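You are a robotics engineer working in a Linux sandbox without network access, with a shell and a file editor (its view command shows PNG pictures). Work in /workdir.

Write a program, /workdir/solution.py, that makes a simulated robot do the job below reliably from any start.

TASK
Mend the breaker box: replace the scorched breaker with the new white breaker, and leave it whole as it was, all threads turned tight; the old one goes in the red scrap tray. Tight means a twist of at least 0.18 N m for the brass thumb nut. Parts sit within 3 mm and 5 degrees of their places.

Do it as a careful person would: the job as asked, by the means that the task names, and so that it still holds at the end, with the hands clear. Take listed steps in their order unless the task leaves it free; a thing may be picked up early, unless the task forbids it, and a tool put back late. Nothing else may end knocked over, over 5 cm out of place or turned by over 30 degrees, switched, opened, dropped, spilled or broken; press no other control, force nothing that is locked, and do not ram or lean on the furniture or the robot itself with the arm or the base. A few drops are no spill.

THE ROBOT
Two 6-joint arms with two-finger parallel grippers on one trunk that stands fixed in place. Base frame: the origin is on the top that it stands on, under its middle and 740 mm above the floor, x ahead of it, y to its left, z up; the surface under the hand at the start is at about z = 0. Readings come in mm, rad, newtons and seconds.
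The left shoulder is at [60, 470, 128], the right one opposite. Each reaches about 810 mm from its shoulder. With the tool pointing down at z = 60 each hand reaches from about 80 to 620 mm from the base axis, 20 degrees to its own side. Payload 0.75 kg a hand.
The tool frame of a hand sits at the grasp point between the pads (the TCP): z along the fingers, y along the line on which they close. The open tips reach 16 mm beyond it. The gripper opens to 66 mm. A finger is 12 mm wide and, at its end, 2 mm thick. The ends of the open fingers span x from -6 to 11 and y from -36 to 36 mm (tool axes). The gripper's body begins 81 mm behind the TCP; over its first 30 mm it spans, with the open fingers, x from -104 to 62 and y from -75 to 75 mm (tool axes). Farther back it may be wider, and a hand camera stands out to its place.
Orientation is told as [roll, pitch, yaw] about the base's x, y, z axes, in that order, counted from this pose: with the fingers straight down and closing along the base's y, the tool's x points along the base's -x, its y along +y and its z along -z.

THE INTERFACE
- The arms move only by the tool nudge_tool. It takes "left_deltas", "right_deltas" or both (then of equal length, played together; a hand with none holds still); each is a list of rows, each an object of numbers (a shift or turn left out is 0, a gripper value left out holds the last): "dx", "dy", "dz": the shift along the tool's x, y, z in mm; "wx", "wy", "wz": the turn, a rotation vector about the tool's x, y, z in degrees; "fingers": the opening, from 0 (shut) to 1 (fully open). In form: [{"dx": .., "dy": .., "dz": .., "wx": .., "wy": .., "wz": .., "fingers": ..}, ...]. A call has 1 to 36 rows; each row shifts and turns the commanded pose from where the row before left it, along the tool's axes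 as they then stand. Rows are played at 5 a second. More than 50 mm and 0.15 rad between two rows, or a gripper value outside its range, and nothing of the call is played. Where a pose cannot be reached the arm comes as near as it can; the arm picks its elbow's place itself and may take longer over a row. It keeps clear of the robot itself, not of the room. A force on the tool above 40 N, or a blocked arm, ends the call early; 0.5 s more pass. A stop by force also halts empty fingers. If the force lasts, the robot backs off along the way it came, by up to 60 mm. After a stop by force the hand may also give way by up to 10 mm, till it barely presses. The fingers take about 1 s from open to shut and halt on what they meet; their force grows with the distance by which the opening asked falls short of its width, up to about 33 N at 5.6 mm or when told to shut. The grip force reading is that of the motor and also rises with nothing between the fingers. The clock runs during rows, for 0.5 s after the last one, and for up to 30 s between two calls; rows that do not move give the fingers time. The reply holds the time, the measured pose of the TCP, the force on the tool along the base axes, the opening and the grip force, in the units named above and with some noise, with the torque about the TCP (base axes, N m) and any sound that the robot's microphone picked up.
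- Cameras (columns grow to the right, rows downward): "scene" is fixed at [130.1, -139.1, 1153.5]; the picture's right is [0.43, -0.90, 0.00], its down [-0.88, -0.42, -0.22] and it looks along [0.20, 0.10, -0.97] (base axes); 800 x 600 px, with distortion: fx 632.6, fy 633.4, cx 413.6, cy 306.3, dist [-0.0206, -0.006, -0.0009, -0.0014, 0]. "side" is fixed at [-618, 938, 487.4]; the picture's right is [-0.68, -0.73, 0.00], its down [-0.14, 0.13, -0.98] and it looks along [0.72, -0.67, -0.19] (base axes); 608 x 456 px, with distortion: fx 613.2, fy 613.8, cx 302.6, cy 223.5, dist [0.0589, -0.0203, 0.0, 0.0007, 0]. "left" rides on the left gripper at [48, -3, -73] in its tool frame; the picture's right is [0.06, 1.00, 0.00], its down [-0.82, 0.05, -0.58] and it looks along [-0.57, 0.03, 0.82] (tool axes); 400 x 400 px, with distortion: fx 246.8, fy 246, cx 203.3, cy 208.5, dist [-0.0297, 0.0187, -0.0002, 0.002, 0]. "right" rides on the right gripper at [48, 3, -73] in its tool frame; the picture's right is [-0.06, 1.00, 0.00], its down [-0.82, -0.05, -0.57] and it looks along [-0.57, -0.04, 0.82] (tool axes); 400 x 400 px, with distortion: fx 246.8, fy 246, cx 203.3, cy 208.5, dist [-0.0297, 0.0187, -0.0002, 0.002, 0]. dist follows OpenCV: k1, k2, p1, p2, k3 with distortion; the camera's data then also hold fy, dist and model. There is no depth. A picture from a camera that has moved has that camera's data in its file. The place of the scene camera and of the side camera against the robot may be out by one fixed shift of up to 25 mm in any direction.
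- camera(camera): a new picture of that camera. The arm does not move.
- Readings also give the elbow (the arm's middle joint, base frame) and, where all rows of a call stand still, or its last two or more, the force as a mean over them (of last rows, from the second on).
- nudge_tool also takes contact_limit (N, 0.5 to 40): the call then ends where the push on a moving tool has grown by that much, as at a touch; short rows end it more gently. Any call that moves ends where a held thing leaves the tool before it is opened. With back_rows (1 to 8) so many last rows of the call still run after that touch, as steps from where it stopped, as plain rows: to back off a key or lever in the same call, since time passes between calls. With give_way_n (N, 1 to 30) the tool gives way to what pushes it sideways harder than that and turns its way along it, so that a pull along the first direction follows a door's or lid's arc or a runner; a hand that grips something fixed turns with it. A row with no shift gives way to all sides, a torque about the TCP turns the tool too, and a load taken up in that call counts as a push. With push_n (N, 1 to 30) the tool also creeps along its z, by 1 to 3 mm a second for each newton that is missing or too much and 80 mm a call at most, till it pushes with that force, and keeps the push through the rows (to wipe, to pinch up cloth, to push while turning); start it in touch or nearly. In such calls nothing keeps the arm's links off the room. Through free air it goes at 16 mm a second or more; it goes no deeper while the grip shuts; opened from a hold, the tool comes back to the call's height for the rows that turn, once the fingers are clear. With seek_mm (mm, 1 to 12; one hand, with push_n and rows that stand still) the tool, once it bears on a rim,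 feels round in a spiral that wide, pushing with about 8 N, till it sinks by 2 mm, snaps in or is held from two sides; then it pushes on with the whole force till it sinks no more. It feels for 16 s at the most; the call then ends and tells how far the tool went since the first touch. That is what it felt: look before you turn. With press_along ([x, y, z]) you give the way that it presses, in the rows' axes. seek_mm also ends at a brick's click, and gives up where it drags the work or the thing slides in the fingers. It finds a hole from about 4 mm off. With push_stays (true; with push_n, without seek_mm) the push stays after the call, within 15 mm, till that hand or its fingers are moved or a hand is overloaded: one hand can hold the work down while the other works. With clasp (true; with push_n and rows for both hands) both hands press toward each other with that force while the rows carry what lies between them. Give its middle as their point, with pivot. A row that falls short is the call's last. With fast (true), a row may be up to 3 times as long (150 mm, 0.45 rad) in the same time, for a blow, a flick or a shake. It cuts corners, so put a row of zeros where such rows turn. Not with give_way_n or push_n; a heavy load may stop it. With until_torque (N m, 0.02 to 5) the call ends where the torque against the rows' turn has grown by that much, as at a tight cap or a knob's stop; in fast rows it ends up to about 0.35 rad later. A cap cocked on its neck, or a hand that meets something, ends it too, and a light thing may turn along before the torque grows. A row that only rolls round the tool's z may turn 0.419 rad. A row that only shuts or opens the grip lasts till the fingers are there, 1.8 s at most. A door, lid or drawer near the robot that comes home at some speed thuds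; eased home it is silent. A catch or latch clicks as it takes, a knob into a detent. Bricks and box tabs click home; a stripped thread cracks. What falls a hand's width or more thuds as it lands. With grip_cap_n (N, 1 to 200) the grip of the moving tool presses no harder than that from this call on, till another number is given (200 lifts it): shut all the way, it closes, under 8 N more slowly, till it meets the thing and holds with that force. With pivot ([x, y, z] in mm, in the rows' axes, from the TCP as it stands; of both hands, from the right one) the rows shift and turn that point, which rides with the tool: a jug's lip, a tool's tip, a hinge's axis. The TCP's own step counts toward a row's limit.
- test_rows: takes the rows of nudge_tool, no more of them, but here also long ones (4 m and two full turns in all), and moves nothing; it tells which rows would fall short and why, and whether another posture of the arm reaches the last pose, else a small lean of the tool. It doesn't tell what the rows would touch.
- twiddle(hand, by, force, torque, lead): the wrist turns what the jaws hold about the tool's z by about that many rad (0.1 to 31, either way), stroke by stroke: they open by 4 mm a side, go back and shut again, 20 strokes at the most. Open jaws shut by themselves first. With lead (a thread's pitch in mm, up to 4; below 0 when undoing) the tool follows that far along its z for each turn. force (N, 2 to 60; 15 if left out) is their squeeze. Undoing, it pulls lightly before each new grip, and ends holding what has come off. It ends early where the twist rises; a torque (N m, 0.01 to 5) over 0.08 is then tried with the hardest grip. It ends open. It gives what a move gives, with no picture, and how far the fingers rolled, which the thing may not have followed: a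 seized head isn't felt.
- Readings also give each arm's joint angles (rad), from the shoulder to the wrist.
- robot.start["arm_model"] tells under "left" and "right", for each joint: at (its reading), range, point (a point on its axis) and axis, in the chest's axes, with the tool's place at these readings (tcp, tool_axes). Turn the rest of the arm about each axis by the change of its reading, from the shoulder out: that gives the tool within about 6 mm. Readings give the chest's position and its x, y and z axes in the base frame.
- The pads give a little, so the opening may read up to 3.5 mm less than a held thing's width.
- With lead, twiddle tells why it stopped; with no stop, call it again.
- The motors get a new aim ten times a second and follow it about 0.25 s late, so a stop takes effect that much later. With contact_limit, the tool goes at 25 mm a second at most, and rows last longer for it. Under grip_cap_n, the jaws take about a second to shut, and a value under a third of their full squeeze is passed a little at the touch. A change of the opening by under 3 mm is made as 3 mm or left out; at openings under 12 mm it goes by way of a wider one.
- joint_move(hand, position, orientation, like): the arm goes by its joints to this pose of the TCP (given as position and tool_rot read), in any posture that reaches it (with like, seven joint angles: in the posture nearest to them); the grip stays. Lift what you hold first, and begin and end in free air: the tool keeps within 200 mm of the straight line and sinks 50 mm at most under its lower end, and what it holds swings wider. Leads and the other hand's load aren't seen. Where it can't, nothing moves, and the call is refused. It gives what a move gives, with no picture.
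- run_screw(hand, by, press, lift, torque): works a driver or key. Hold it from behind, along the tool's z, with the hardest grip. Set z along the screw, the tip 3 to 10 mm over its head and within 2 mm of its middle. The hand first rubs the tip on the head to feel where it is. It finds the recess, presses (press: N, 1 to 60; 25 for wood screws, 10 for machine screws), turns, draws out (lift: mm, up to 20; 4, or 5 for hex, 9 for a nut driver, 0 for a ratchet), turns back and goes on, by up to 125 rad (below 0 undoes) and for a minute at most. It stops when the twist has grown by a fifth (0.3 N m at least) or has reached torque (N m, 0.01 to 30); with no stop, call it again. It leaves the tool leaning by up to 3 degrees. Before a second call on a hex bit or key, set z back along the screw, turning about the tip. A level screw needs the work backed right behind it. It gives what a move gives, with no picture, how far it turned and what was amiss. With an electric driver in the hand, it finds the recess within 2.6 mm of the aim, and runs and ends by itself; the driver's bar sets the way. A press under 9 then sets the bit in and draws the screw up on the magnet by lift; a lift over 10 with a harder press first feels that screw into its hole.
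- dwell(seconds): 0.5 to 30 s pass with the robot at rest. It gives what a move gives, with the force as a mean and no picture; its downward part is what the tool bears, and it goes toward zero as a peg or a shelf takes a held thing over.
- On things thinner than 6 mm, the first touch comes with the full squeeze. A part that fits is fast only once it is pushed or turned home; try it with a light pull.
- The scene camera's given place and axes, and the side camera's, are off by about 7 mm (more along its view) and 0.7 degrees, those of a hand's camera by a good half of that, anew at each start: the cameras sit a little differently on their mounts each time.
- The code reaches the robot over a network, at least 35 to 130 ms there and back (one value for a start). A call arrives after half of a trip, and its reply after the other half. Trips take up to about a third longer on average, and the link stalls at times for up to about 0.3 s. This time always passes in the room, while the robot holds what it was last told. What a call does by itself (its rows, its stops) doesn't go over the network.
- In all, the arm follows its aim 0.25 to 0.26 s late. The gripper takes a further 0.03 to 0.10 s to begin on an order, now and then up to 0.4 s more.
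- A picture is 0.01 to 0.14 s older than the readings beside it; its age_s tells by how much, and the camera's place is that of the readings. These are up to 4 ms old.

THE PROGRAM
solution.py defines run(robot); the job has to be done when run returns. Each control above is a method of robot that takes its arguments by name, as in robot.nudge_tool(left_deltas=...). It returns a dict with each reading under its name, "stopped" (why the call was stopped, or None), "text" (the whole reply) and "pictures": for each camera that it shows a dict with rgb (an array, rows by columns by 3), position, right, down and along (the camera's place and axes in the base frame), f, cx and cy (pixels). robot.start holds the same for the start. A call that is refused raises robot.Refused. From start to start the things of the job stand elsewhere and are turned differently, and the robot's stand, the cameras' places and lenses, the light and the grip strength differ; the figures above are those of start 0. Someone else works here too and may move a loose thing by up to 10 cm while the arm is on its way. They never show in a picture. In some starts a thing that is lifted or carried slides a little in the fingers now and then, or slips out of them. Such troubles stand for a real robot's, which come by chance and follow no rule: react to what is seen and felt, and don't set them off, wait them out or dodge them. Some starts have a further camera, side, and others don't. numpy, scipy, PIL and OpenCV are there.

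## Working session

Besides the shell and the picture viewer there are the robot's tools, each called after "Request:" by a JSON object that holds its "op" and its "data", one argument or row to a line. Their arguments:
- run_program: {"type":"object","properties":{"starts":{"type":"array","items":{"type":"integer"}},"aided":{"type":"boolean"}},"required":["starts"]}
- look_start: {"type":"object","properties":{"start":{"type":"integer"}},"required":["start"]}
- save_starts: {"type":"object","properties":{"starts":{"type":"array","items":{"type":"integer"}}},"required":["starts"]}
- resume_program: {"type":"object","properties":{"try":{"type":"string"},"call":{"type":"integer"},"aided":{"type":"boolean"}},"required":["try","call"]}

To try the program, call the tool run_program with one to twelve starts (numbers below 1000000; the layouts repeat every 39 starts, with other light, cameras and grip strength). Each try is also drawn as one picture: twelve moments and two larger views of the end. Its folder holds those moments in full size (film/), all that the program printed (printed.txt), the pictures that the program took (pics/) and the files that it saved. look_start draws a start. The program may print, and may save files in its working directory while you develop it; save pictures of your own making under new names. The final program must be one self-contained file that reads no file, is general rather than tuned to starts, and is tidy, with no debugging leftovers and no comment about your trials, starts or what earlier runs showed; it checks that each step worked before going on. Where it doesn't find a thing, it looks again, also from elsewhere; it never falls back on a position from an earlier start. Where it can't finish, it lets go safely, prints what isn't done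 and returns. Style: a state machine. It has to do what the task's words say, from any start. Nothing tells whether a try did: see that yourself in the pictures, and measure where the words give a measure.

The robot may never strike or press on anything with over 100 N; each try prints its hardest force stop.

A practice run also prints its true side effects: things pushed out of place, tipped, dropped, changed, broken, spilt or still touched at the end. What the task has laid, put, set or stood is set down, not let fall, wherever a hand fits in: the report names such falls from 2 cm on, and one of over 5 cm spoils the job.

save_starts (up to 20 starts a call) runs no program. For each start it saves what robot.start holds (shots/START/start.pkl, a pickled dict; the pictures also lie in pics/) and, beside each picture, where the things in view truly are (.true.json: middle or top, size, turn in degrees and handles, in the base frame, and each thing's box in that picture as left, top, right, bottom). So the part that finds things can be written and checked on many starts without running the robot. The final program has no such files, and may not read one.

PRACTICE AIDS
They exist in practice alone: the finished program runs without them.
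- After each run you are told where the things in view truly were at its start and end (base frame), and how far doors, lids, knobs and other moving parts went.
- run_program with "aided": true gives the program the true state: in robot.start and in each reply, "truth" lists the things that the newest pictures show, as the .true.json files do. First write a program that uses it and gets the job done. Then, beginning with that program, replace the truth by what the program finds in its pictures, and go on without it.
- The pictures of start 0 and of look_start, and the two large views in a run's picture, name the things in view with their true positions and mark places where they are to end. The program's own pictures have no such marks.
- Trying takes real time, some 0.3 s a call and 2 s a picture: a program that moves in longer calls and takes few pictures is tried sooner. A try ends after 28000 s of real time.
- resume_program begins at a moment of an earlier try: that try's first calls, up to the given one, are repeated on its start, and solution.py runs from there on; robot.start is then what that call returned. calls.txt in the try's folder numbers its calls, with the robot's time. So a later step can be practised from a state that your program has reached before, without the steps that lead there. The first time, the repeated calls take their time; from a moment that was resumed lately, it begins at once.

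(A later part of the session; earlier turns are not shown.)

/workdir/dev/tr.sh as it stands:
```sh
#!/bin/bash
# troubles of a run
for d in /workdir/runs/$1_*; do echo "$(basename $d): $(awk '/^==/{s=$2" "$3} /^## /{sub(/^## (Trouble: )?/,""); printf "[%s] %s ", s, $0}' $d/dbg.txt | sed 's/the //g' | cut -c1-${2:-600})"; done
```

```bash
cd /workdir; cat dev/hand.py
```

```text
# --------------------------------------------------------------------------
# Moving: a hand with soft joints whose readings are corrected by its camera.
# --------------------------------------------------------------------------
FULL_OPENING = 66.0
FINGER_EDGES = (((8.4, 1.9, 15.9), (13.4, 12.7, -8.8), 14),      # outline of one finger; y from its pad
                ((8.4, -0.1, 15.9), (-1.4, -0.1, 15.9), 6),
                ((-1.4, -0.1, 15.9), (-22.1, 5.7, -40.8), 22))
FINGER_HULL = np.array([(9.6, -1, 17), (-3, -1, 17), (-28, 6, -50), (-28, 60, -50), (19, 60, -50), (19, 28, -32)])
HAND_BODY = lattice(np.linspace(-104, 62, 12), np.linspace(-75, 75, 11), (-74, -111))    # with a margin
MOUNTS = {"left": pose((48, -3, -73), turn((-0.4902, -0.4611, 1.4598))),
          "right": pose((48, 3, -73), turn((-0.4691, -0.4983, 1.5745)))}
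JOINTS = [0, 1, 3, 4, 5, 6]
JOINT_PLAY = np.radians([0.15, 0.8, 0.55, 0.14, 0.3, 0.2])       # how far a joint trails its aim, at first guess
JOINT_JERK = np.radians([0.05, 0.14, 0.12, 0.07, 0.12, 0.14])    # scatter of a step that goes on the same way
JOINT_STILL = np.radians([0.015, 0.03, 0.03, 0.05, 0.04, 0.08])  # smaller steps are left out
JOINT_PACE = np.array([0.06, 0.06, 0.08, 0.12, 0.12, 0.13])      # rad a row through free air
ELBOW_ROOM = 30.0                                                # how far an elbow may stand out beyond its shoulder
CRUISE = 106.0                                                   # nothing on the table is this tall
SLIDE = 15.0                                                     # how far a load may slide down in the fingers
BLOCKED = 27.0                                                   # N, more than the joints' friction makes
STILL = {"dx": 0.0}


class Trouble(Exception):
    """A step did not work."""


def hand_points(opening):
    """Points on the fingers and the body of a hand, in its tool frame."""
    tip, root = lattice((-3, 3, 9), (0, 3), (16,)), lattice((-40, -8, 25), (0, 42), (-80,))
    finger = np.linspace(tip, root, 25).reshape(-1, 3) + (0, opening / 2, 0)
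    return np.vstack([finger, finger * (1, -1, 1), HAND_BODY])


class Kinematics:
    def __init__(self, start, side):
        model, chest = start["arm_model"][side], pose(start["chest position"], np.array(start["chest axes"]).T)
        self.at, self.range = np.array(model["at"])[JOINTS], np.array(model["range"])[JOINTS]
        self.points = apply(chest, model["point"])[JOINTS]
        self.axes = unit(np.array(model["axis"])[JOINTS] @ chest[:3, :3].T)
        self.tool = chest @ pose(model["tcp"], Rotation.from_matrix(np.array(model["tool_axes"]).T).as_matrix())
        self.shoulder = self.points[1]
        self.mirror = np.sign(self.axes[0, 2])                   # the sense of the first and the last joint

    def forward(self, angles):
        """The tool's pose, its slope by each joint, and the elbow's place."""
        T, axes, points = np.eye(4), [], []
        for axis, point, spin in zip(self.axes, self.points, turn(self.axes * (angles - self.at)[:, None])):
            axes.append(T[:3, :3] @ axis)
            points.append(apply(T, point))
            T = T @ pose(point - spin @ point, spin)
        T = T @ self.tool
        return T, np.hstack([np.cross(axes, T[:3, 3] - np.array(points)), axes]).T, points[2]

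    def inverse(self, goal, angles):
        """Joint angles near the given ones for a tool pose, or None."""
        for _ in range(40):
            T, slope, _ = self.forward(angles)
            miss = np.r_[goal[:3, 3] - T[:3, 3], turn_vector(goal[:3, :3] @ T[:3, :3].T)]
            if np.abs(miss / spread(0.01, 0.002)).max() < 1:
                return angles
            step = np.linalg.lstsq(slope, miss, rcond=None)[0]
            angles = angles + step * min(1.0, 0.35 / np.abs(step).max())
        return None

    def allows(self, angles, margin=0.09, elbow_room=ELBOW_ROOM):
        return (angles is not None and (np.minimum(angles - self.range[:, 0], self.range[:, 1] - angles) > margin).all()
                and abs(self.forward(angles)[2][1]) < abs(self.shoulder[1]) + elbow_room)


class Hand:
    def __init__(self, robot, side):
        self.robot, self.side = robot, side
        self.arm = Kinematics(robot.start, side)
        self.mount = MOUNTS[side]
        self.shift, self.tilt = np.zeros(3), np.eye(3)       # true pose against the read one
        self.width_offset = 0.0
        self.play = JOINT_PLAY.copy()                        # by this much a moving joint trails its aim
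        self.lag_doubt = np.array([np.diag([play, 0.3 * play]) ** 2 for play in JOINT_PLAY])    # of each aim and play
        self.going = np.zeros(6)                             # the way each joint went last; 0 amid its play
        self.load, self.grip, self.grasp = None, None, None  # the part held, how, and its pose in the tool frame
        self.share = 0.0                                     # of that part's edges, the most that a picture has shown
        self.jolted, self.knocked = False, False             # whether it may have turned since, a little or a lot
        self.pops, self.snaps = 0, 0                         # catches heard to open and to shut
        self.read(robot.start)
        self.aim = self.angles.copy()

    def read(self, reply):
        self.reply = reply
        axes = Rotation.from_euler("xyz", reply[self.side + "_tool_rot"]).as_matrix() @ TOOL_DOWN
        self.reading = pose(reply[self.side + "_position"], axes)
        rounded = np.array(reply[self.side + "_joint angles"])[JOINTS]
        exact = self.arm.inverse(self.reading, rounded)
        self.angles = rounded if exact is None else exact
        self.width = reply[self.side + "_grip_width"] + self.width_offset
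        self.force = np.array(reply[self.side + "_contact_force"])
        self.twist = reply[self.side + "_wrist_torque"][2]

    @property
    def pose(self):
        return self.as_true(self.reading)

    @property
    def wrist(self):
        """The roll of the wrist in degrees, clockwise as seen from above."""
        return self.arm.mirror * math.degrees(self.angles[5])

    @property
    def carried(self):
        return [] if self.load is None else [(self.load.solid, self.pose @ self.grasp)]

    def holds(self):
        return abs(self.width + 1.5 - self.grip.width) < 4

    def slip(self):
        """The twist about the pads by which the load lies otherwise than its grip was planned."""
        return to_twist(pose(-PADS) @ self.grasp @ self.grip.pose @ pose(PADS))

    def squared_grasp(self):
        """The grasp as the pads force it to be: its slide along them and its turn about their axis are all that is kept."""
        return pose(PADS) @ from_twist(self.slip() * (1, 0, 1, 0, 1, 0)) @ pose(-PADS) @ inv(self.grip.pose)

    def as_true(self, T):
        return pose(T[:3, 3] + self.shift, self.tilt @ T[:3, :3])

    def as_read(self, T):
        return pose(T[:3, 3] - self.shift, self.tilt.T @ T[:3, :3])

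    def correct(self, true_pose):
        self.shift = true_pose[:3, 3] - self.reading[:3, 3]
        self.tilt = turn(turn_vector(true_pose[:3, :3] @ self.reading[:3, :3].T))

    # ---- planning ----

    def distance(self, point):
        return np.linalg.norm((point - self.arm.shoulder)[:2])

    def heading(self, point):
        return math.degrees(math.atan2(*(point - self.arm.shoulder)[1::-1]))

    def posture(self, goal, near=None):
        """The joint angles with the elbow up that give a true pose, or None."""
        goal = self.as_read(goal)
        if near is None:
            heading = self.heading(goal[:3, 3])
            swing, roll = self.arm.mirror * np.radians((heading, wrap(heading - hand_yaw(goal))))
            near = np.array([swing, 0.3, 1.5, 0.0, 1.35, roll])
        angles = self.arm.inverse(goal, near)
        return angles if self.arm.allows(angles) else None

    def reach(self, goal, near=None, most=30):
        """The goal with the fingers leant, from or toward the shoulder, as little as the arm asks, and its posture."""
        axis = np.cross(unit((goal[:3, 3] - self.arm.shoulder) * (1, 1, 0)), (0, 0, 1))
        for lean in np.radians(sorted(range(-most, most + 1, 2), key=abs)):
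            leant = swung(goal, goal[:3, 3], lean * axis)
            angles = self.posture(leant, near)
            if angles is not None and angles[2] > 0.4:
                return leant, angles
        raise Trouble("the %s hand cannot reach %s" % (self.side, goal[:3, 3].round()))

    def reaches(self, goal, most=0):
        try:
            return self.reach(goal, most=most) is not None
        except Trouble:
            return False

    def way_to(self, goal, step, angle_step=5.5):
        """Joint angles along the straight way to a true pose, turning round the side that the wrist allows."""
        goal, start = self.as_read(goal), self.reading
        spin = turn_vector(goal[:3, :3] @ start[:3, :3].T)
        line = goal[:3, 3] - start[:3, 3]
        size = np.linalg.norm(spin)
        for spin in (spin, spin * (1 - 2 * math.pi / size)) if size > 0.5 else (spin,):
            count = max(1, math.ceil(np.linalg.norm(line) / step), math.ceil(np.degrees(np.linalg.norm(spin)) / angle_step))
            way = [self.angles]
            for part in np.arange(1, count + 1) / count:
                way.append(self.arm.inverse(pose(start[:3, 3] + part * line, turn(part * spin) @ start[:3, :3]), way[-1]))
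                if not self.arm.allows(way[-1], 0.03, ELBOW_ROOM + 15):
                    break
            else:
                return way[1:]
        return None

    # ---- moving ----

    def call(self, rows, **options):
        """Play rows; returns why they stopped early, or None."""
        self.read(self.robot.nudge_tool(**{self.side + "_deltas": rows}, **options))
        heard = self.reply.get("heard") or ""
        self.pops, self.snaps = self.pops + heard.count("pop"), self.snaps + heard.count("snap")
        stop = self.reply["stopped"] or next((key for key in self.reply if "out of reach" in key), None)
        if stop:
            self.aim, self.going = self.angles.copy(), np.zeros(6)
        return stop

    def rows_to(self, aim):
        def rows_for(change):
            twist = to_twist(change)
            if np.linalg.norm(twist[:3]) > 48 or np.linalg.norm(twist[3:]) > 0.145:
                half = from_twist(twist / 2)
                return rows_for(half) + rows_for(inv(half) @ change)
            return [dict(zip(("dx", "dy", "dz", "wx", "wy", "wz"), np.r_[twist[:3], np.degrees(twist[3:])].tolist()))]

        before, self.aim = self.aim, aim
        return rows_for(inv(self.arm.forward(before)[0]) @ self.arm.forward(aim)[0])

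    def follow(self, way, rest=0, free=True, **options):
        """Pass through joint angles, each joint's aim leading by its play."""
        if way is None:
            raise Trouble("the %s hand cannot reach its goal" % self.side)
        before, at, going, rows = self.angles, self.angles, np.zeros(6), []
        for angles in way:
            moving = np.abs(angles - at) > JOINT_STILL
            going, at = np.where(moving, np.sign(angles - at), going), np.where(moving, angles, at)
            rows += self.rows_to(np.where(moving, angles + going * self.play, self.aim))
        self.going = np.where(going == 0, self.going, going)
        rows += [STILL] * rest
        for first in range(0, len(rows), 36):
            stop = self.call(rows[first:first + 36], **options)
            if stop:
                raise Trouble("the %s hand was stopped: %s" % (self.side, stop))
        if free:
            self.learn_play(going, self.angles - before)

    def learn_play(self, going, gone):
        """A Kalman step on the aim, which is never read, and the play of each joint that was told to go."""
        self.lag_doubt[:, 0, 0] += ((0.1 + 2.5 * np.abs(gone).max()) * JOINT_PLAY) ** 2
        self.lag_doubt[:, 1, 1] += (0.04 * JOINT_PLAY) ** 2
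        for j in np.flatnonzero(going):
            way, doubt = going[j], self.lag_doubt[j]
            surprise = self.aim[j] - self.angles[j] - way * self.play[j]
            if -0.003 < gone[j] * way < JOINT_STILL[j]:
                surprise = way * max(way * surprise + JOINT_JERK[j], 0.0)
            linked = doubt @ (1, way)
            gain = linked / (linked @ (1, way) + JOINT_JERK[j] ** 2)
            self.aim[j] -= gain[0] * surprise
            self.play[j] = np.clip(self.play[j] + gain[1] * surprise, 0.4 * JOINT_PLAY[j], 1.8 * JOINT_PLAY[j])
            doubt -= np.outer(gain, linked)

    def move(self, goal, step=30.0, **options):
        """Go straight to a true pose."""
        self.follow(self.way_to(goal, step), **options)

    def travel(self, goal, **options):
        """Rise, and go over all things on the table to a goal or to above it, all joints turning evenly."""
        points = hand_points(self.width)
        if self.load is not None:
            points = np.vstack([points, apply(self.grasp, self.load.shell) + (0, 0, SLIDE)])

        def lack(T):
            return max(0.0, CRUISE - apply(T, points)[:, 2].min())

        for tries in itertools.count():
            if lack(self.pose) < 5:
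                break
            if tries > 3:
                raise Trouble("the %s hand does not rise" % self.side)
            heights = np.arange(lack(self.pose) + 2, 0, -20)[::-1]
            self.follow([self.reach(raised(self.pose, height), self.angles)[1] for height in heights])
        way, end = [], self.reach(raised(goal, lack(goal)))[1]
        for angles in np.linspace(self.angles, end, math.ceil(np.abs((end - self.angles) / JOINT_PACE).max()) + 2)[1:]:
            T = self.as_true(self.arm.forward(angles)[0])
            way.append(self.reach(raised(T, lack(T)), angles)[1] if lack(T) > 2 else angles)
        self.follow(way, **options)

    def miss(self, goal, point=(0, 0, 0)):
        """The twist that would bring a point of the tool to where the goal has it."""
        now = self.pose
        return np.r_[apply(goal, point) - apply(now, point), turn_vector(goal[:3, :3] @ now[:3, :3].T)]

    def adjust(self, goal, limits, point=(0, 0, 0), **options):
        """One small move toward a goal, by those joints that bring more than they scatter."""
        slope = self.arm.forward(self.angles)[1]
        slope[:3] += np.cross(slope[3:].T, self.pose[:3, :3] @ point).T
        slope, miss = slope / limits[:, None], self.miss(goal, point) / limits

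        def plan(used):
            step = np.linalg.lstsq(slope * used, miss, rcond=1e-7)[0] * used
            scatter = np.where(step * self.going > 0, JOINT_JERK, JOINT_JERK + 0.15 * JOINT_PLAY) * used
            return ((miss - slope @ step) ** 2).sum() + ((slope * scatter) ** 2).sum(), step

        step = min(map(plan, np.array(list(itertools.product((0, 1), repeat=6)))[1:]), key=lambda each: each[0])[1]
        self.follow([self.angles + step * min(1.0, 0.12 / np.abs(step).max())], **options)

    def settle(self, goal, across=1.0, height=2.0, angle=0.8, point=(0, 0, 0)):
        """Adjust until the hand is within these limits of the goal; they widen if that takes long."""
        limits = spread((across, across, height), angle)
        for tries in range(16):
            miss = self.miss(goal, point) / limits
            if max(np.hypot(*miss[:2]), abs(miss[2]), np.linalg.norm(miss[3:])) <= 1 + 0.012 * tries ** 2:
                return
            if np.linalg.norm(self.force) > BLOCKED:
                break
            self.adjust(goal, limits, point)
        raise Trouble("the %s hand does not get to its goal" % self.side)

    def push(self, force, way=(0, 0, -1), rows=8, **options):
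        """Creep along a way in the base frame till the hand pushes so hard; the aim then leads by 7 mm and 1 more a newton."""
        if not self.call([STILL] * rows, push_n=force, press_along=(way @ self.pose[:3, :3]).tolist(), **options):
            aim = self.arm.forward(self.aim)[0]
            crept = np.multiply(way, 7 + force - (aim - self.reading)[:3, 3] @ way)
            self.aim, self.going = self.arm.inverse(pose(crept) @ aim, self.aim), np.zeros(6)
            self.lag_doubt[:, 0, 0] += (0.5 * JOINT_PLAY) ** 2

    def fingers_row(self, opening):
        return {"fingers": opening / FULL_OPENING}

    def roll_rows(self, degrees, step=23.5):
        """Rows that turn the wrist alone; above 0 is clockwise as seen from above."""
        count = max(1, math.ceil(abs(degrees) / step))
        self.aim[5] += self.arm.mirror * math.radians(degrees)
        self.going[5] = self.arm.mirror * np.sign(degrees)
        return [{"wz": degrees / count}] * count

    def relax_rows(self):
        """Rows that take the strain off the joints, so that a jolt moves none of them."""
        self.going = np.zeros(6)
        return self.rows_to(self.angles.copy())

    def open(self, opening):
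        self.load = None
        self.call([self.fingers_row(min(opening, FULL_OPENING)), STILL])

    def shut(self, force):
        self.call(self.relax_rows() + [self.fingers_row(0), STILL], grip_cap_n=force)

    # ---- its camera ----

    def look(self):
        view = View(self.robot.camera(camera=self.side)["pictures"][self.side], self.pose @ self.mount)
        finger = FINGER_HULL + (0, self.width / 2, 0)
        view.free[view.shadow([apply(self.pose, finger * (1, side, 1)) for side in (-1, 1)])] = 0
        return view

    def find_camera(self):
        """Fit the camera's place on the hand to the outline of the fingers at three openings; tells whether it fits."""
        shots = []
        for opening in (18.0, 42.0, FULL_OPENING):
            self.open(opening)
            self.call([STILL])
            shots.append((View(self.robot.camera(camera=self.side)["pictures"][self.side]), self.width - self.width_offset))
        parts = [np.linspace(0.15, 0.9, count)[:, None] for *_, count in FINGER_EDGES]
        line = np.vstack([np.add(a, part * np.subtract(b, a)) for (a, b, _), part in zip(FINGER_EDGES, parts)])
        along = np.vstack([np.tile(unit(np.subtract(b, a)), (count, 1)) for a, b, count in FINGER_EDGES])

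        def both(points, width=0.0):
            return np.vstack([(points + (0, width / 2, 0)) * (1, side, 1) for side in (-1, 1)])

        def outline(view, width, v):
            view.camera = pose(v[:3] + MOUNTS[self.side][:3, 3], turn(v[3:6]) @ MOUNTS[self.side][:3, :3])
            pixels, normals = view.normals(both(line, width + v[6]), both(along))
            inside = view.project(both(np.tile((-3.0, 10.0, -10.0), (len(line), 1)), width))
            return pixels, normals * np.sign(((pixels - inside) * normals).sum(1, keepdims=True))

        def misses(v):
            return np.concatenate([((outline(*shot, v)[0] - found) * normals).sum(1)
                                   for shot, (found, normals) in zip(shots, edges)])

        doubt, v = np.r_[spread(4.0, 0.25), 0.4], np.zeros(7)
        grid = np.stack(np.meshgrid(*[np.arange(-15, 15.1, 1.5)] * 3), -1).reshape(-1, 1, 3)
        score = 0.0
        for view, width in shots:
            normals = outline(view, width, v)[1]
            pixels = view.project((both(line, width) - grid).reshape(-1, 3)).reshape(len(grid), -1, 2)
            rise = view.colours_at(pixels + 4 * normals).max(2) - view.colours_at(pixels - 4 * normals).max(2)
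            score = score + np.clip(rise, -20, 60).sum(1)
        v[:3] = grid[score.argmax(), 0]
        for reach in (7, 4, 2):
            edges = []
            for view, width in shots:
                pixels, normals = outline(view, width, v)
                offsets, steps = view.steps(pixels, normals, reach)[:2]
                rise = np.maximum(steps.mean(2), 0)
                weight = rise ** 4 * (np.abs(offsets - offsets[rise.argmax(1), None]) < 2.1) + 1e-9
                edges.append((pixels + normals * ((weight @ offsets) / weight.sum(1))[:, None], normals))
            v = least_squares(lambda v: np.r_[np.arcsinh(misses(v) / 0.4), 0.5 * v / doubt], v, x_scale=doubt).x
        if (np.abs(misses(v)) < 0.7).mean() < 0.7:
            return False
        outline(*shots[0], v)
        self.mount, self.width_offset = shots[0][0].camera, v[6]
        return True
```

```bash
cd /workdir; dev/tr.sh 037 900; cat tmp/x_drop.py; cat dev/xl.py
```

```text
037_start138: [park:left 104] injected: held thing left tool. [park:right 171] injected: held thing left tool. [scrap:scorched 257] injected: held thing left tool. [report: 911] The breaker box is mended. 
037_start139: [park:right 168] injected: held thing left tool. [park:cover 197] injected: held thing left tool. [park:busbar 221] right hand cannot reach [ 60. -99. 141.]. [park:busbar 223] right hand cannot reach [ 60. -99. 141.]. [park:busbar 224] right hand cannot reach [ 60. -99. 141.]. [search:busbar 242] right hand cannot reach [  70. -119.  128.]. [search:busbar 245] right hand cannot reach [  67. -139.  109.]. [recover:busbar 245] right hand cannot reach [  67. -160.   97.]. [recover:busbar 247] right hand cannot reach [  67. -160.   97.]. [recover:busbar 249] right hand cannot reach [  67. -160.   97.]. [recover:busbar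 251] right hand cannot reach [  67. -160.   97.]. [recover:busbar 253] right hand cannot reach [  67. -160.   98.]. [recover:busbar 255] right hand cannot reach [  67. -160.   98.]. [recover:busbar 257] right hand cannot reach [  67. -160.   98.]. [recover:busbar 259] right han
037_start140: [park:left 101] injected: held thing left tool. [park:right 257] right hand was stopped: stopped in row 4 (right hand): held thing left tool; commanded pose is now measured one. [park:busbar 344] injected: held thing left tool. [park:busbar 372] right hand was stopped: right hand out of reach, approached as far as arm can. [recover:busbar 384] right hand was stopped: right hand out of reach, approached as far as arm can. [recover:busbar 387] right hand was stopped: right hand out of reach, approached as far as arm can. [recover:busbar 390] right hand was stopped: right hand out of reach, approached as far as arm can. [recover:busbar 393] right hand was stopped: right hand out of reach, approached as far as arm can. [recover:busbar 396] right hand was stopped: right hand out of reach, approached as far as arm can. [recover:busbar 399] right hand was stopped: right hand out of reach, appro
037_start141: [park:cover 193] injected: held thing left tool. [park:busbar 217] right hand was stopped: stopped in row 3 (right hand): force on tool changed by as much as was asked; commanded pose now lies on row's line, as far along as tool got. [take:busbar 239] right hand does not get to its goal. [take:busbar 256] right hand does not get to its goal. [take:busbar 271] right hand does not get to its goal. [take:busbar 304] busbar is not where it was. [take:busbar 319] right hand was stopped: stopped in row 5 (right hand): force on tool passed its limit at 48 N (readings are from after stop); commanded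 pose is now measured one. [take:busbar 332] right hand does not get to its goal. [take:busbar 347] right hand does not get to its goal. [take:busbar 378] right hand does not get to its goal. [take:busbar 409] busbar is not where it was. [take:busbar 427] busbar is not where it was. [take:busbar 441] 
037_start142: [park:right 171] injected: held thing left tool. [take:right 182] right hand cannot reach its goal. [take:right 187] right hand cannot reach its goal. [take:right 192] right hand cannot reach its goal. [take:right 197] right hand cannot reach its goal. [take:right 202] right hand cannot reach its goal. [take:right 207] right hand cannot reach its goal. [take:right 212] right hand cannot reach its goal. [take:right 217] right hand cannot reach its goal. [take:right 222] right hand cannot reach its goal. [take:right 227] right hand cannot reach its goal. [take:right 232] right hand cannot reach its goal. [take:right 237] right hand cannot reach its goal. [take:right 242] right hand cannot reach its goal. [take:right 247] right hand cannot reach its goal. [take:right 252] right hand cannot reach its goal. [take:right 257] right hand cannot reach its goal. [take:right 262] right hand cannot 
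037_start143: [park:cover 212] injected: held thing left tool. [take:cover 259] cover cannot be gripped as it lies. [take:cover 267] cover cannot be gripped as it lies. [take:cover 275] cover cannot be gripped as it lies. [take:cover 283] cover cannot be gripped as it lies. [take:cover 291] cover cannot be gripped as it lies. [take:cover 299] cover cannot be gripped as it lies. [take:cover 307] cover cannot be gripped as it lies. [take:cover 315] cover cannot be gripped as it lies. [take:cover 323] cover cannot be gripped as it lies. [take:cover 331] cover cannot be gripped as it lies. [take:cover 339] cover cannot be gripped as it lies. [take:cover 347] cover cannot be gripped as it lies. [take:cover 355] cover cannot be gripped as it lies. [take:cover 363] cover cannot be gripped as it lies. [take:cover 371] cover cannot be gripped as it lies. [take:cover 379] cover cannot be gripped as it lies. [ta
037_start144: [scrap:scorched 286] injected: held thing left tool. [insert:new 400] injected: held thing left tool. [insert:cover 570] injected: held thing left tool. [report: 995] The breaker box is mended. 
037_start145: [park:left 106] injected: held thing left tool. [take:left 117] left hand cannot reach its goal. [park:cover 304] injected: held thing left tool. [park:busbar 339] right hand was stopped: stopped in row 2 (right hand): force on tool changed by as much as was asked; commanded pose now lies on row's line, as far along as tool got. [park:busbar 344] right hand was stopped: right hand out of reach, approached as far as arm can. [park:busbar 347] right hand was stopped: right hand out of reach, approached as far as arm can. [park:busbar 349] right hand was stopped: right hand out of reach, approached as far as arm can. [park:busbar 351] right hand was stopped: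 right hand out of reach, approached as far as arm can. [park:busbar 353] right hand was stopped: right hand out of reach, approached as far as arm can. [park:busbar 355] right hand was stopped: right hand out of reach, approached as far
037_start146: [park:right 179] injected: held thing left tool. [lift:cover 207] right hand was stopped: stopped in row 6 (right hand): held thing left tool; commanded pose is now measured one. [lift:new 321] right hand was stopped: stopped in row 7 (right hand): held thing left tool; commanded pose is now measured one. [insert:new 350] new breaker does not go into its place. [insert:right 651] injected: held thing left tool. [insert:left 814] injected: held thing left tool. [report: 1042] The breaker box is mended. 
037_start147: [park:cover 195] injected: held thing left tool. [search:cover 200] cover was not found. [take:busbar 347] busbar is not where it was. [take:busbar 363] right hand does not get to its goal. [take:busbar 380] right hand was stopped: stopped in row 4 (right hand): force on tool passed its limit at 40 N (readings are from after stop); commanded pose is now measured one. [take:busbar 411] right hand does not get to its goal. [take:busbar 424] right hand does not get to its goal. [take:busbar 449] busbar is not where it was. [take:busbar 467] right hand was stopped: stopped in row 5 (right hand): force on tool passed its limit at 46 N (readings are from after stop); commanded pose is now measured one. [park:busbar 556] right hand does not get to its goal. [park:busbar 565] right hand does not get to its goal. [park:busbar 575] right hand does not get to its goal. [park:busbar 583] right hand 
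037_start148: [park:cover 194] injected: held thing left tool. [park:busbar 223] right hand was stopped: stopped in row 2 (right hand): force on tool changed by as much as was asked; commanded pose now lies on row's line, as far along as tool got. [take:busbar 246] busbar is not where it was. [take:busbar 259] right hand does not get to its goal. [take:busbar 275] right hand does not get to its goal. [take:busbar 311] right hand was stopped: stopped in row 4 (right hand): force on tool passed its limit at 46 N (readings are from after stop); commanded pose is now measured one. [take:busbar 330] busbar is not where it was. [take:busbar 347] right hand does not get to its goal. [take:busbar 363] right hand was stopped: stopped in row 5 (right hand): force on tool passed its limit at 46 N (readings are from after stop); commanded pose is now measured one. [take:busbar 379] right hand does not get to its 
037_start149: [park:right 176] injected: held thing left tool. [insert:busbar 362] injected: held thing left tool. [take:busbar 680] busbar is not where it was. [take:busbar 914] busbar is not where it was. [take:busbar 927] busbar is not where it was. [take:busbar 989] busbar is not where it was. [take:busbar 1003] grip on busbar is not right. [take:busbar 1024] grip on busbar is not right. [take:busbar 1042] busbar is not where it was. [take:busbar 1833] busbar is not where it was. [report:busbar 2103] Not done: left thumb nut, right thumb nut, cover, busbar. 
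# dev only: drop loads on purpose to exercise the recovery
_follow=Hand.follow; PLAN=None
EVENTS=[('left','park'),('right','park'),('left','insert'),('right','insert'),('cover','park'),('cover','insert'),('busbar','park'),('busbar','insert'),('scorched','scrap'),('new','insert')]
WEIGHT=np.array([2,2,2,2,1.5,1.5,1,1,1,1.])
_step=Job.step; CUR=[None]
def _sp(self,state):
    CUR[0]=state.__name__; return _step(self,state)
Job.step=_sp
def _f(self,way,*a,**k):
    global PLAN
    if PLAN is None:
        rng=np.random.default_rng(int(abs(sum(JOB.robot.start['left_joint angles'])+sum(JOB.robot.start['right_position']))*1000))
        PLAN={EVENTS[i]:int(rng.integers(3,13)) for i in rng.choice(len(EVENTS),3,replace=False,p=WEIGHT/WEIGHT.sum())}; dbg('PLAN',PLAN)
    key=self.load and (self.load.name.split()[0],CUR[0])
    if key in PLAN and way is not None:
        if PLAN[key]<=len(way):
            _follow(self,way[:PLAN.pop(key)],free=False)
            self.call([self.fingers_row(min(66,self.width+8)),STILL,STILL,self.fingers_row(0),STILL])
            dbg('DROP',key,self.pose[:3,3]); raise Trouble('injected: held thing left tool')
        PLAN[key]-=len(way)
    return _follow(self,way,*a,**k)
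Hand.follow=_f
# dev: experiment layer (logging, checkpoints)
import pickle,builtins,base64,time,traceback
_dbg=open('dbg.txt','w')
def dbg(*a,**k): builtins.print(*a,file=_dbg,flush=True)
def print(*a):
    dbg('##',*a)
    if not str(a[0]).startswith('Trouble'): builtins.print(*[str(x)[:300] for x in a],'[troubles %d]'%JOB.troubles)
np.set_printoptions(precision=1,suppress=True,linewidth=200)
def tw(T): v=to_twist(T); return np.r_[v[:3],np.degrees(v[3:])]
def extra(rep): return {k:v for k,v in rep.items() if v is not None and not k.startswith(('head pan','left_','right_','chest','right joints','left joints','text','pictures','truth','hardest','stops so','time_s'))}
class Rec:
    def __init__(s, robot): s._r=robot; s.start=robot.start; s.Refused=robot.Refused; s.log=[dict(name='start',kw={},rep=robot.start)]; s.base=0
    def __getattr__(s, n):
        f=getattr(s._r,n)
        def g(**kw):
            rep=f(**kw); s.log.append(dict(name=n,kw=kw,rep=rep))
            e=extra(rep) if n!='camera' else None
            if e: dbg('   !',s.n,str(e)[:200])
            return rep
        return g
    @property
    def n(s): return s.base+len(s.log)-1
JOB=None
def things(j): return [*j.bench.parts,j.bench.tray,j.bench.case]
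def sname(solid):
    if JOB is None: return '?'
    return next((t.name for t in things(JOB) if t.solid is solid),'box')
TRUE={'cover':'grey breaker cover','busbar':'orange busbar','scorched breaker':'scorched breaker','new breaker':'new white breaker','left thumb nut':'brass thumb nut','right thumb nut':'brass thumb nut','scrap tray':'red scrap tray','main switch':'grey main switch','lighting breaker':'cream lighting breaker'}
def truth(name):
    for l in JOB.robot.log[::-1][:12]:
        t=[x for x in l['rep'].get('truth',[]) if x['name']==TRUE.get(name)]
        if t: return [(x['centre'],x['yaw'],x['tilt']) for x in t]
ATTR=('place','seat','last_seen','astray','done','loosened','misses')
def snapshot(j):
    th={t.name:{k:getattr(t,k) for k in ATTR if hasattr(t,k)} for t in things(j)}
    hs={s:{**{k:v for k,v in H.__dict__.items() if k not in('robot','arm','reply')},'load':H.load and H.load.name,'grip':H.grip and tuple(H.grip)} for s,H in j.hands.items()}
    d={k:v for k,v in j.__dict__.items() if k not in('robot','hands','bench','hand','part')}
    return pickle.dumps((th,hs,d,j.hand.side,j.part and j.part.name))
def restore(j,blob):
    th,hs,d,side,part=pickle.loads(blob); by={t.name:t for t in things(j)}
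    for n,a in th.items(): by[n].__dict__.update(a)
    for s,H in j.hands.items():
        H.__dict__.update(hs[s]); H.load=by.get(H.load); H.grip=H.grip and Grip(*H.grip); H.reply=j.robot.start
    j.__dict__.update(d); j.hand=j.hands[side]; j.part=by.get(part)
_track=track
def track(view,solid,T,doubt,reach,others=(),pivot=None,*a,**k):
    t0=time.process_time(); f=_track(view,solid,T,doubt,reach,others,pivot,*a,**k); P=T if pivot is None else pivot
    if f.count or sname(solid)!='box': dbg('   %d %s %.2f %d'%(JOB.robot.n,sname(solid),f.share,f.count),tw(inv(P)@f.pose@inv(T)@P),'%.1fs'%(time.process_time()-t0))
    return f
_detect=Bench.detect
def _d(self,view,thing,*a):
    t0=time.process_time(); f=_detect(self,view,thing,*a)
    dbg('   %d detect %s %.2f %d'%(JOB.robot.n,thing.name,f.share,f.count),None if f.pose is None else (apply(f.pose,thing.middle),round(yaw_of(f.pose)),round(tilt_of(f.pose))),truth(thing.name) or '','%.1fs'%(time.process_time()-t0)); return f
Bench.detect=_d
_hl=Hand.look
def _l(self):
    v=_hl(self); self.robot.log[-1]['snap']=snapshot(JOB); return v
Hand.look=_l
_settle=Hand.settle
def _s(self,goal,*a,**k):
    n=self.robot.n; _settle(self,goal,*a,**k)
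    if self.robot.n-n>5: dbg('   settle',self.robot.n-n,self.miss(goal,a[3] if len(a)>3 else (0,0,0))*[1,1,1,57.3,57.3,57.3])
Hand.settle=_s
_pd=Hand.push
def _p(self,force,*a,**k):
    z=self.pose[:3,3]; _pd(self,force,*a,**k); dbg('   push',force,k or '','d',self.pose[:3,3]-z,'F',self.force,'at',self.load and tw(inv(JOB.bench.box@self.load.home)@self.pose@self.grasp))
Hand.push=_p
_sink=Job.sink
def _k(self):
    n=self.robot.n; o=lambda:tw(inv(self.bench.box@self.hand.load.home)@self.hand.pose@self.hand.grasp); a=o(); ok=_sink(self); dbg('   sink',ok,self.robot.n-n,a,o(),self.hand.force); return ok
Job.sink=_k
_pg=Job.plan_grip
def _g(self,part):
    t0=time.process_time(); h,g,o=_pg(self,part); dbg('   grip',h.side,'lean',g.lean,g.fitting,'open',o,'tilt %.0f yaw %.0f'%(hand_tilt(self.bench.pose_of(part)@g.pose),hand_yaw(self.bench.pose_of(part)@g.pose)),'%.1fs'%(time.process_time()-t0)); return h,g,o
Job.plan_grip=_g
_ps=Job.plan_spot
def _q(self,part,**k):
    t0=time.process_time(); T=_ps(self,part,**k); dbg('   spot',T[:3,3],'tilt %.0f hand %.0f'%(tilt_of(T),hand_tilt(T@inv(self.hand.grasp))),'%.1fs'%(time.process_time()-t0)); return T
Job.plan_spot=_q
_st=Job.stroke
def _t(self,nut,*a,**k):
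    _st(self,nut,*a,**k); dbg('   stroke',a,'wrist %.0f h %.1f tq %.2f w %.1f'%(self.hand.wrist,nut.height,self.hand.twist,self.hand.width))
Job.stroke=_t
_tu=Job.turn_until
def _u(self,*a):
    n=len(self.robot.log); h=self.part.height; ok=_tu(self,*a); dbg('   turn h %.1f'%h,ok,' '.join('%d'%round(100*l['rep'][self.hand.side+'_wrist_torque'][2]) for l in self.robot.log[n:])); return ok
Job.turn_until=_u
_tl=track_lean
def track_lean(view,solid,T,*a):
    t0=time.process_time(); f=_tl(view,solid,T,*a); dbg('   %d busbar %.2f %d'%(JOB.robot.n,f.share,f.count),tw(inv(T)@f.pose),'tilt %.0f'%tilt_of(f.pose),'%.1fs'%(time.process_time()-t0)); return f
def run(robot):
    global JOB
    robot=Rec(robot); state='choose'
    if RESUME:
        state,robot.base,blob,model=pickle.loads(base64.b64decode(RESUME)); state=THEN or state; robot.start={**model,**robot.start}
    job=JOB=Job(robot); model={k:v for k,v in robot.start.items() if k not in('pictures','truth','text')}
    if RESUME: restore(job,blob)
    marks=[]; state=getattr(job,state)
    try:
        while state:
            nm=state.__name__
            if nm!='choose':
                marks.append((nm+':'+(job.part.name.split()[0] if job.part else ''),robot.n,snapshot(job),model)); dbg('==',marks[-1][0],robot.n,'t',job.hand.reply['time_s'],'shift',job.hand.shift,np.degrees(turn_vector(job.hand.tilt)))
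            if nm==STOP: break
            state=job.step(state)
            if nm not in('choose','take') and job.part and truth(job.part.name): dbg('   true',truth(job.part.name))
    except Exception as e:
        print('EXC',[(f.name,f.lineno) for f in traceback.extract_tb(e.__traceback__)][-5:],repr(e))
    finally:
        dbg('cpu',time.process_time()); marks.append(('end',robot.n,snapshot(job),model)); pickle.dump(marks,open('marks.pkl','wb')); pickle.dump(robot.log,open('log.pkl','wb'))
STOP=None
```

```bash
cd /workdir; for s in 139 141 145 147 148; do echo "---- $s"; awk '/^== park:cover/{p=1} p{print; n++} n>34{exit}' runs/037_start$s/dbg.txt | cut -c1-230 | grep -v ' box ' ; done
```

```text
---- 139
== park:cover 197 t 430.9 shift [ 0.7  7.2 -1.3] [ 0.2 -2.8 -0.3]
   spot [ 110. -190.    0.] tilt 0 hand 0 0.0s
DROP ('cover', 'park') [153.6 -88.4 189.9]
## Trouble: injected: held thing left tool.
   true [([211.0, -98.0, 56.0], -86.0, 29)]
== recover:cover 200 t 436.9 shift [ 0.7  7.2 -1.3] [ 0.2 -2.8 -0.3]
   true [([211.0, -98.0, 56.0], -86.0, 29)]
== search:cover 202 t 440.4 shift [ 0.7  7.2 -1.3] [ 0.2 -2.8 -0.3]
   205 cover 0.22 174 [-0.1  2.  -5.   0.1  0.2 -0. ] 2.0s
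   205 detect cover 0.82 664 (array([214.1, -98. ,  55.9]), 4, 30) [([211.0, -98.0, 56.0], -86.0, 29)] 22.8s
   208 cover 0.25 171 [ 0.2  1.4 -6.1  1.   0.5  0.5] 2.0s
   208 detect cover 0.60 339 (array([217.1, -97.9,  33.5]), 4, 19) [([211.0, -98.0, 56.0], -86.0, 29)] 30.2s
   true [([211.0, -98.0, 56.0], -86.0, 29)]
== take:busbar 208 t 470.7 shift [ 2.5  7.2 -1.1] [ 0.4 -2.6 -0.7]
   grip right lean -4 True open 53.0 tilt 4 yaw 0 0.0s
== lift:busbar 218 t 512.4 shift [ 1.7  7.5 -1.5] [ 0.  -2.9 -0.2]
   ! 219 {'heard': 'pop'}
   221 busbar 0.93 65 [ 0. -0. -0.  0.  0.  0.] 0.1s
   221 busbar 0.93 65 [ 0.   0.1 -0.1  0.   0.2  0. ] tilt 0 3.0s
   true [([349.0, -46.0, 108.0], -90.0, 0)]
== park:busbar 221 t 515.7 shift [ 2.6  8.5 -1.1] [ 0.1 -3.1  0.1]
   spot [ 59.9 -69.5   1. ] tilt 48 hand 44 3.0s
## Trouble: the right hand cannot reach [ 60. -99. 141.].
   true [([349.0, -46.0, 137.0], -91.0, 0)]
== recover:busbar 222 t 523.4 shift [ 2.6  8.5 -1.1] [ 0.1 -3.1  0.1]
   true [([349.0, -46.0, 138.0], -91.0, 0)]
== park:busbar 223 t 525.0 shift [ 2.6  8.5 -1.1] [ 0.1 -3.1  0.1]
   spot [ 60.  -69.5   1. ] tilt 48 hand 44 2.4s
## Trouble: the right hand cannot reach [ 60. -99. 141.].
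---- 141
== park:cover 193 t 370.4 shift [-3.7  3.9 -1.4] [-0.5 -1.6  0.3]
   spot [ 100. -190.    0.] tilt 0 hand 0 0.0s
DROP ('cover', 'park') [ 102.2 -122.7  186.8]
## Trouble: injected: held thing left tool.
   true [([142.0, -125.0, 31.0], -89.0, 6)]
== recover:cover 196 t 377.3 shift [-3.7  3.9 -1.4] [-0.5 -1.6  0.3]
   true [([142.0, -125.0, 31.0], -89.0, 6)]
== search:cover 198 t 380.6 shift [-3.7  3.9 -1.4] [-0.5 -1.6  0.3]
   201 cover 0.75 501 [ -1.2  -0.6 -14.4  -0.8  -2.2  -0.1] 0.4s
   201 detect cover 0.97 470 (array([ 139.5, -124.8,   31.7]), 1, 6) [([142.0, -125.0, 31.0], -89.0, 6)] 6.5s
   204 cover 0.87 247 [ -1.3  -1.4 -10.7  -1.1  -3.   -0.2] 1.0s
   204 detect cover 0.96 402 (array([ 139.4, -125.1,   32.3]), 1, 5) [([142.0, -125.0, 31.0], -89.0, 6)] 7.0s
   true [([142.0, -125.0, 31.0], -89.0, 6)]
== take:busbar 204 t 394.3 shift [-0.3  4.3  0.2] [-0.6 -1.   0.3]
   grip right lean -4 True open 53.0 tilt 4 yaw 0 0.0s
== lift:busbar 214 t 413.1 shift [-2.9  4.1 -1.2] [-0.5 -1.6  0.5]
   ! 215 {'heard': 'pop'}
   217 busbar 0.94 62 [ 0.  0. -1. -0.  0.  0.] 0.1s
   217 busbar 0.92 61 [-0.2  0.   1.  -0.1  0.5 -0. ] tilt 1 3.0s
   true [([348.0, -45.0, 109.0], -90.0, 0)]
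== park:busbar 217 t 416.3 shift [-2.7  4.3 -1.7] [-0.5 -1.7  0.5]
   spot [176.6  45.5   0. ] tilt 6 hand 2 0.0s
   220 busbar 0.98 65 [ 0.  0. -0. -0. -0.  0.] 0.1s
   ! 221 {'stopped': "stopped in row 3 (right hand): the force on the tool changed by as much as was asked; the commanded pose now lies on the row's line, as far along as the tool got", 'stopped in row 3 (righ
## Trouble: the right hand was stopped: stopped in row 3 (right hand): the force on the tool changed by as much as was asked; the commanded pose now lies on the row's line, as far along as the tool got.
   true [([181.0, 44.0, 112.0], -90.0, 5)]
== recover:busbar 221 t 425.0 shift [-4.3  2.6 -1.7] [ 0.3 -1.5  0.4]
   true [([181.0, 44.0, 112.0], -90.0, 5)]
---- 145
== park:cover 304 t 675.8 shift [-3.6 -5.6  0.4] [-1.  -0.6  1. ]
   spot [ 100. -190.    0.] tilt 0 hand 0 0.0s
DROP ('cover', 'park') [135.9 -97.4 186. ]
## Trouble: injected: held thing left tool.
   true [([168.0, -106.0, 35.0], -89.0, 9)]
== recover:cover 307 t 681.3 shift [-3.6 -5.6  0.4] [-1.  -0.6  1. ]
   true [([168.0, -106.0, 35.0], -89.0, 9)]
== search:cover 309 t 683.8 shift [-3.6 -5.6  0.4] [-1.  -0.6  1. ]
   312 cover 0.80 506 [  0.2   2.2 -21.6  -0.2  -0.    0.1] 1.9s
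   312 detect cover 0.72 413 (array([ 164. , -111.2,   38.3]), 1, 11) [([168.0, -106.0, 35.0], -89.0, 9)] 7.2s
   315 cover 0.69 355 [ -0.   -0.  -16.4  -2.   -2.9  -0.4] 1.5s
   315 detect cover 0.97 436 (array([ 164.1, -111.1,   35.2]), 1, 9) [([168.0, -106.0, 35.0], -89.0, 9)] 14.5s
   true [([168.0, -106.0, 35.0], -89.0, 9)]
== take:busbar 315 t 696.7 shift [-2.1 -5.4  0.5] [-1.  -0.7  0.9]
   grip right lean -4 True open 53.0 tilt 4 yaw -0 0.0s
   settle 8 [-0.1  0.3  0.   1.  -0.7  0. ]
== lift:busbar 336 t 731.1 shift [-2.8 -5.4 -0.6] [-1.1 -0.5  0.9]
   ! 337 {'heard': 'pop'}
   339 busbar 0.69 45 [ 0.  -0.   1.3  0.   0.  -0. ] 0.1s
   339 busbar 0.92 60 [-0.4  0.5 -0.5  0.4  0.9 -0.1] tilt 1 2.9s
   true [([349.0, -46.0, 109.0], -90.0, 0)]
== park:busbar 339 t 734.2 shift [-3.  -5.2 -0.4] [-1.1 -0.6  0.9]
   spot [177.3  60.5   0. ] tilt 6 hand 2 0.0s
   342 busbar 1.00 65 [-0.  0. -0. -0. -0.  0.] 0.1s
   ! 343 {'stopped': "stopped in row 2 (right hand): the force on the tool changed by as much as was asked; the commanded pose now lies on the row's line, as far along as the tool got", 'stopped in row 2 (righ
## Trouble: the right hand was stopped: stopped in row 2 (right hand): the force on the tool changed by as much as was asked; the commanded pose now lies on the row's line, as far along as the tool got.
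   true [([183.0, 66.0, 114.0], -90.0, 5)]
== recover:busbar 343 t 742.0 shift [-2.8 -5.5  0.1] [-0.5 -0.7  0.6]
---- 147
== park:cover 195 t 393.1 shift [-1.  -9.6  0.9] [-0.6  0.2 -0.3]
   spot [ 100. -190.    0.] tilt 0 hand 0 0.0s
DROP ('cover', 'park') [176.9 -75.6 184.7]
## Trouble: injected: held thing left tool.
   true [([86.0, -75.0, 44.0], -106.0, 159)]
== recover:cover 198 t 398.6 shift [-1.  -9.6  0.9] [-0.6  0.2 -0.3]
   true [([86.0, -75.0, 44.0], -106.0, 159)]
== search:cover 200 t 401.2 shift [-1.  -9.6  0.9] [-0.6  0.2 -0.3]
   203 cover 0.65 344 [  0.6  -1.6 -17.8  -0.7  -0.1   0.1] 1.9s
   203 detect cover 0.65 344 (array([313.9, -50.7,  49.2]), 0, 1) [([86.0, -75.0, 44.0], -106.0, 159)] 2.0s
   206 cover 0.23 92 [-0.9 -0.1  3.7  0.  -0.   0.1] 1.6s
   206 detect cover 0.39 165 (array([256.2, -68.1, 112.1]), 1, 33) [([86.0, -75.0, 44.0], -106.0, 159)] 11.5s
   211 cover 0.93 279 [-1.2 -1.4 -6.8  1.5 -1.2  0.6] 0.2s
   211 detect cover 0.93 279 (array([311.6, -51.5,  60.2]), 1, 2) [([86.0, -75.0, 44.0], -106.0, 159)] 0.3s
   214 cover 0.28 108 [ 0.5  0.8 -4.2 -1.4  0.9 -0.5] 1.4s
   214 detect cover 0.67 100 (array([117.1, -17.2,  23.4]), -180, 14) [([86.0, -75.0, 44.0], -106.0, 159)] 16.7s
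   217 cover 0.76 238 [ 2.1  0.1  5.2 -0.1  2.4  0.2] 0.8s
   217 detect cover 0.76 238 (array([316.4, -49.3,  72.2]), 0, 2) [([86.0, -75.0, 44.0], -106.0, 159)] 0.9s
   220 cover 0.65 34 [ 0.   0.   0.6 -0.3  0.4 -0.5] 0.7s
   220 detect cover 0.67 423 (array([ 41.9, -84.9,  19. ]), 70, 6) [([86.0, -75.0, 44.0], -106.0, 159)] 11.4s
   223 cover 0.36 92 [-0.1  0.2 -0.9  0.8  2.2  0.1] 1.3s
   223 detect cover 0.52 412 (array([104.7, -69.2,  30.9]), -17, 9) [([86.0, -75.0, 44.0], -106.0, 159)] 20.2s
   226 cover 0.33 82 [-0.1 -1.4 -1.7  0.3  0.2  0.3] 0.8s
   226 detect cover 0.52 247 (array([ 84.6, -75.4,  28.9]), 166, 5) [([86.0, -75.0, 44.0], -106.0, 159)] 13.3s
   229 cover 0.74 440 [  0.7   0.9 -21.3  -1.6  -0.7  -0.2] 1.9s
   229 detect cover 0.74 440 (array([313.7, -47.9,  45.7]), 0, 2) [([86.0, -75.0, 44.0], -106.0, 159)] 2.0s
---- 148
== park:cover 194 t 392.0 shift [-1.7 -2.4  3.1] [ 1.1 -0.1  0. ]
   spot [ 100. -190.    0.] tilt 0 hand 0 0.0s
DROP ('cover', 'park') [ 105.2 -123.6  187. ]
## Trouble: injected: held thing left tool.
   true [([137.0, -121.0, 31.0], -91.0, 5)]
== recover:cover 197 t 399.1 shift [-1.7 -2.4  3.1] [ 1.1 -0.1  0. ]
   true [([137.0, -121.0, 31.0], -91.0, 5)]
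== search:cover 199 t 401.8 shift [-1.7 -2.4  3.1] [ 1.1 -0.1  0. ]
   202 cover 0.69 447 [ -2.1  -0.3 -16.9  -1.   -0.7  -0. ] 1.7s
   202 detect cover 0.98 413 (array([ 136.3, -124.4,   31.3]), -1, 5) [([137.0, -121.0, 31.0], -91.0, 5)] 7.2s
   205 cover 0.60 164 [ -0.7  -0.6 -16.6  -0.1  -3.7   0.4] 1.1s
   205 detect cover 0.97 335 (array([ 135.9, -124.8,   32.3]), -1, 5) [([137.0, -121.0, 31.0], -91.0, 5)] 6.4s
   true [([137.0, -121.0, 31.0], -91.0, 5)]
== take:busbar 205 t 416.2 shift [-1.8 -1.9  3.4] [1.3 0.9 0.2]
   grip right lean -4 True open 53.0 tilt 4 yaw -0 0.0s
== lift:busbar 220 t 440.0 shift [-0.7 -2.7  1.1] [ 1.  -0.3  0.2]
   ! 221 {'heard': 'pop'}
   223 busbar 0.72 49 [-0.  0.  1. -0. -0.  0.] 0.1s
   223 busbar 0.96 64 [ 0.2  0.2 -1.   0.1 -0.7  0.4] tilt 1 3.0s
   true [([350.0, -44.0, 112.0], -90.0, 1)]
== park:busbar 223 t 443.5 shift [-0.1 -2.2  2. ] [ 1.1 -0.3  0.5]
   spot [180.9  51.3   0. ] tilt 6 hand 3 0.0s
   226 busbar 1.00 67 [-0.   0.  -0.1 -0.  -0.   0. ] 0.1s
   ! 227 {'stopped': "stopped in row 2 (right hand): the force on the tool changed by as much as was asked; the commanded pose now lies on the row's line, as far along as the tool got", 'stopped in row 2 (righ
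## Trouble: the right hand was stopped: stopped in row 2 (right hand): the force on the tool changed by as much as was asked; the commanded pose now lies on the row's line, as far along as the tool got.
   true [([181.0, 57.0, 120.0], -90.0, 5)]
== recover:busbar 227 t 452.2 shift [ 0.  -1.1  3.5] [1.3 0.2 0.4]
   true [([181.0, 56.0, 117.0], -90.0, 5)]
```

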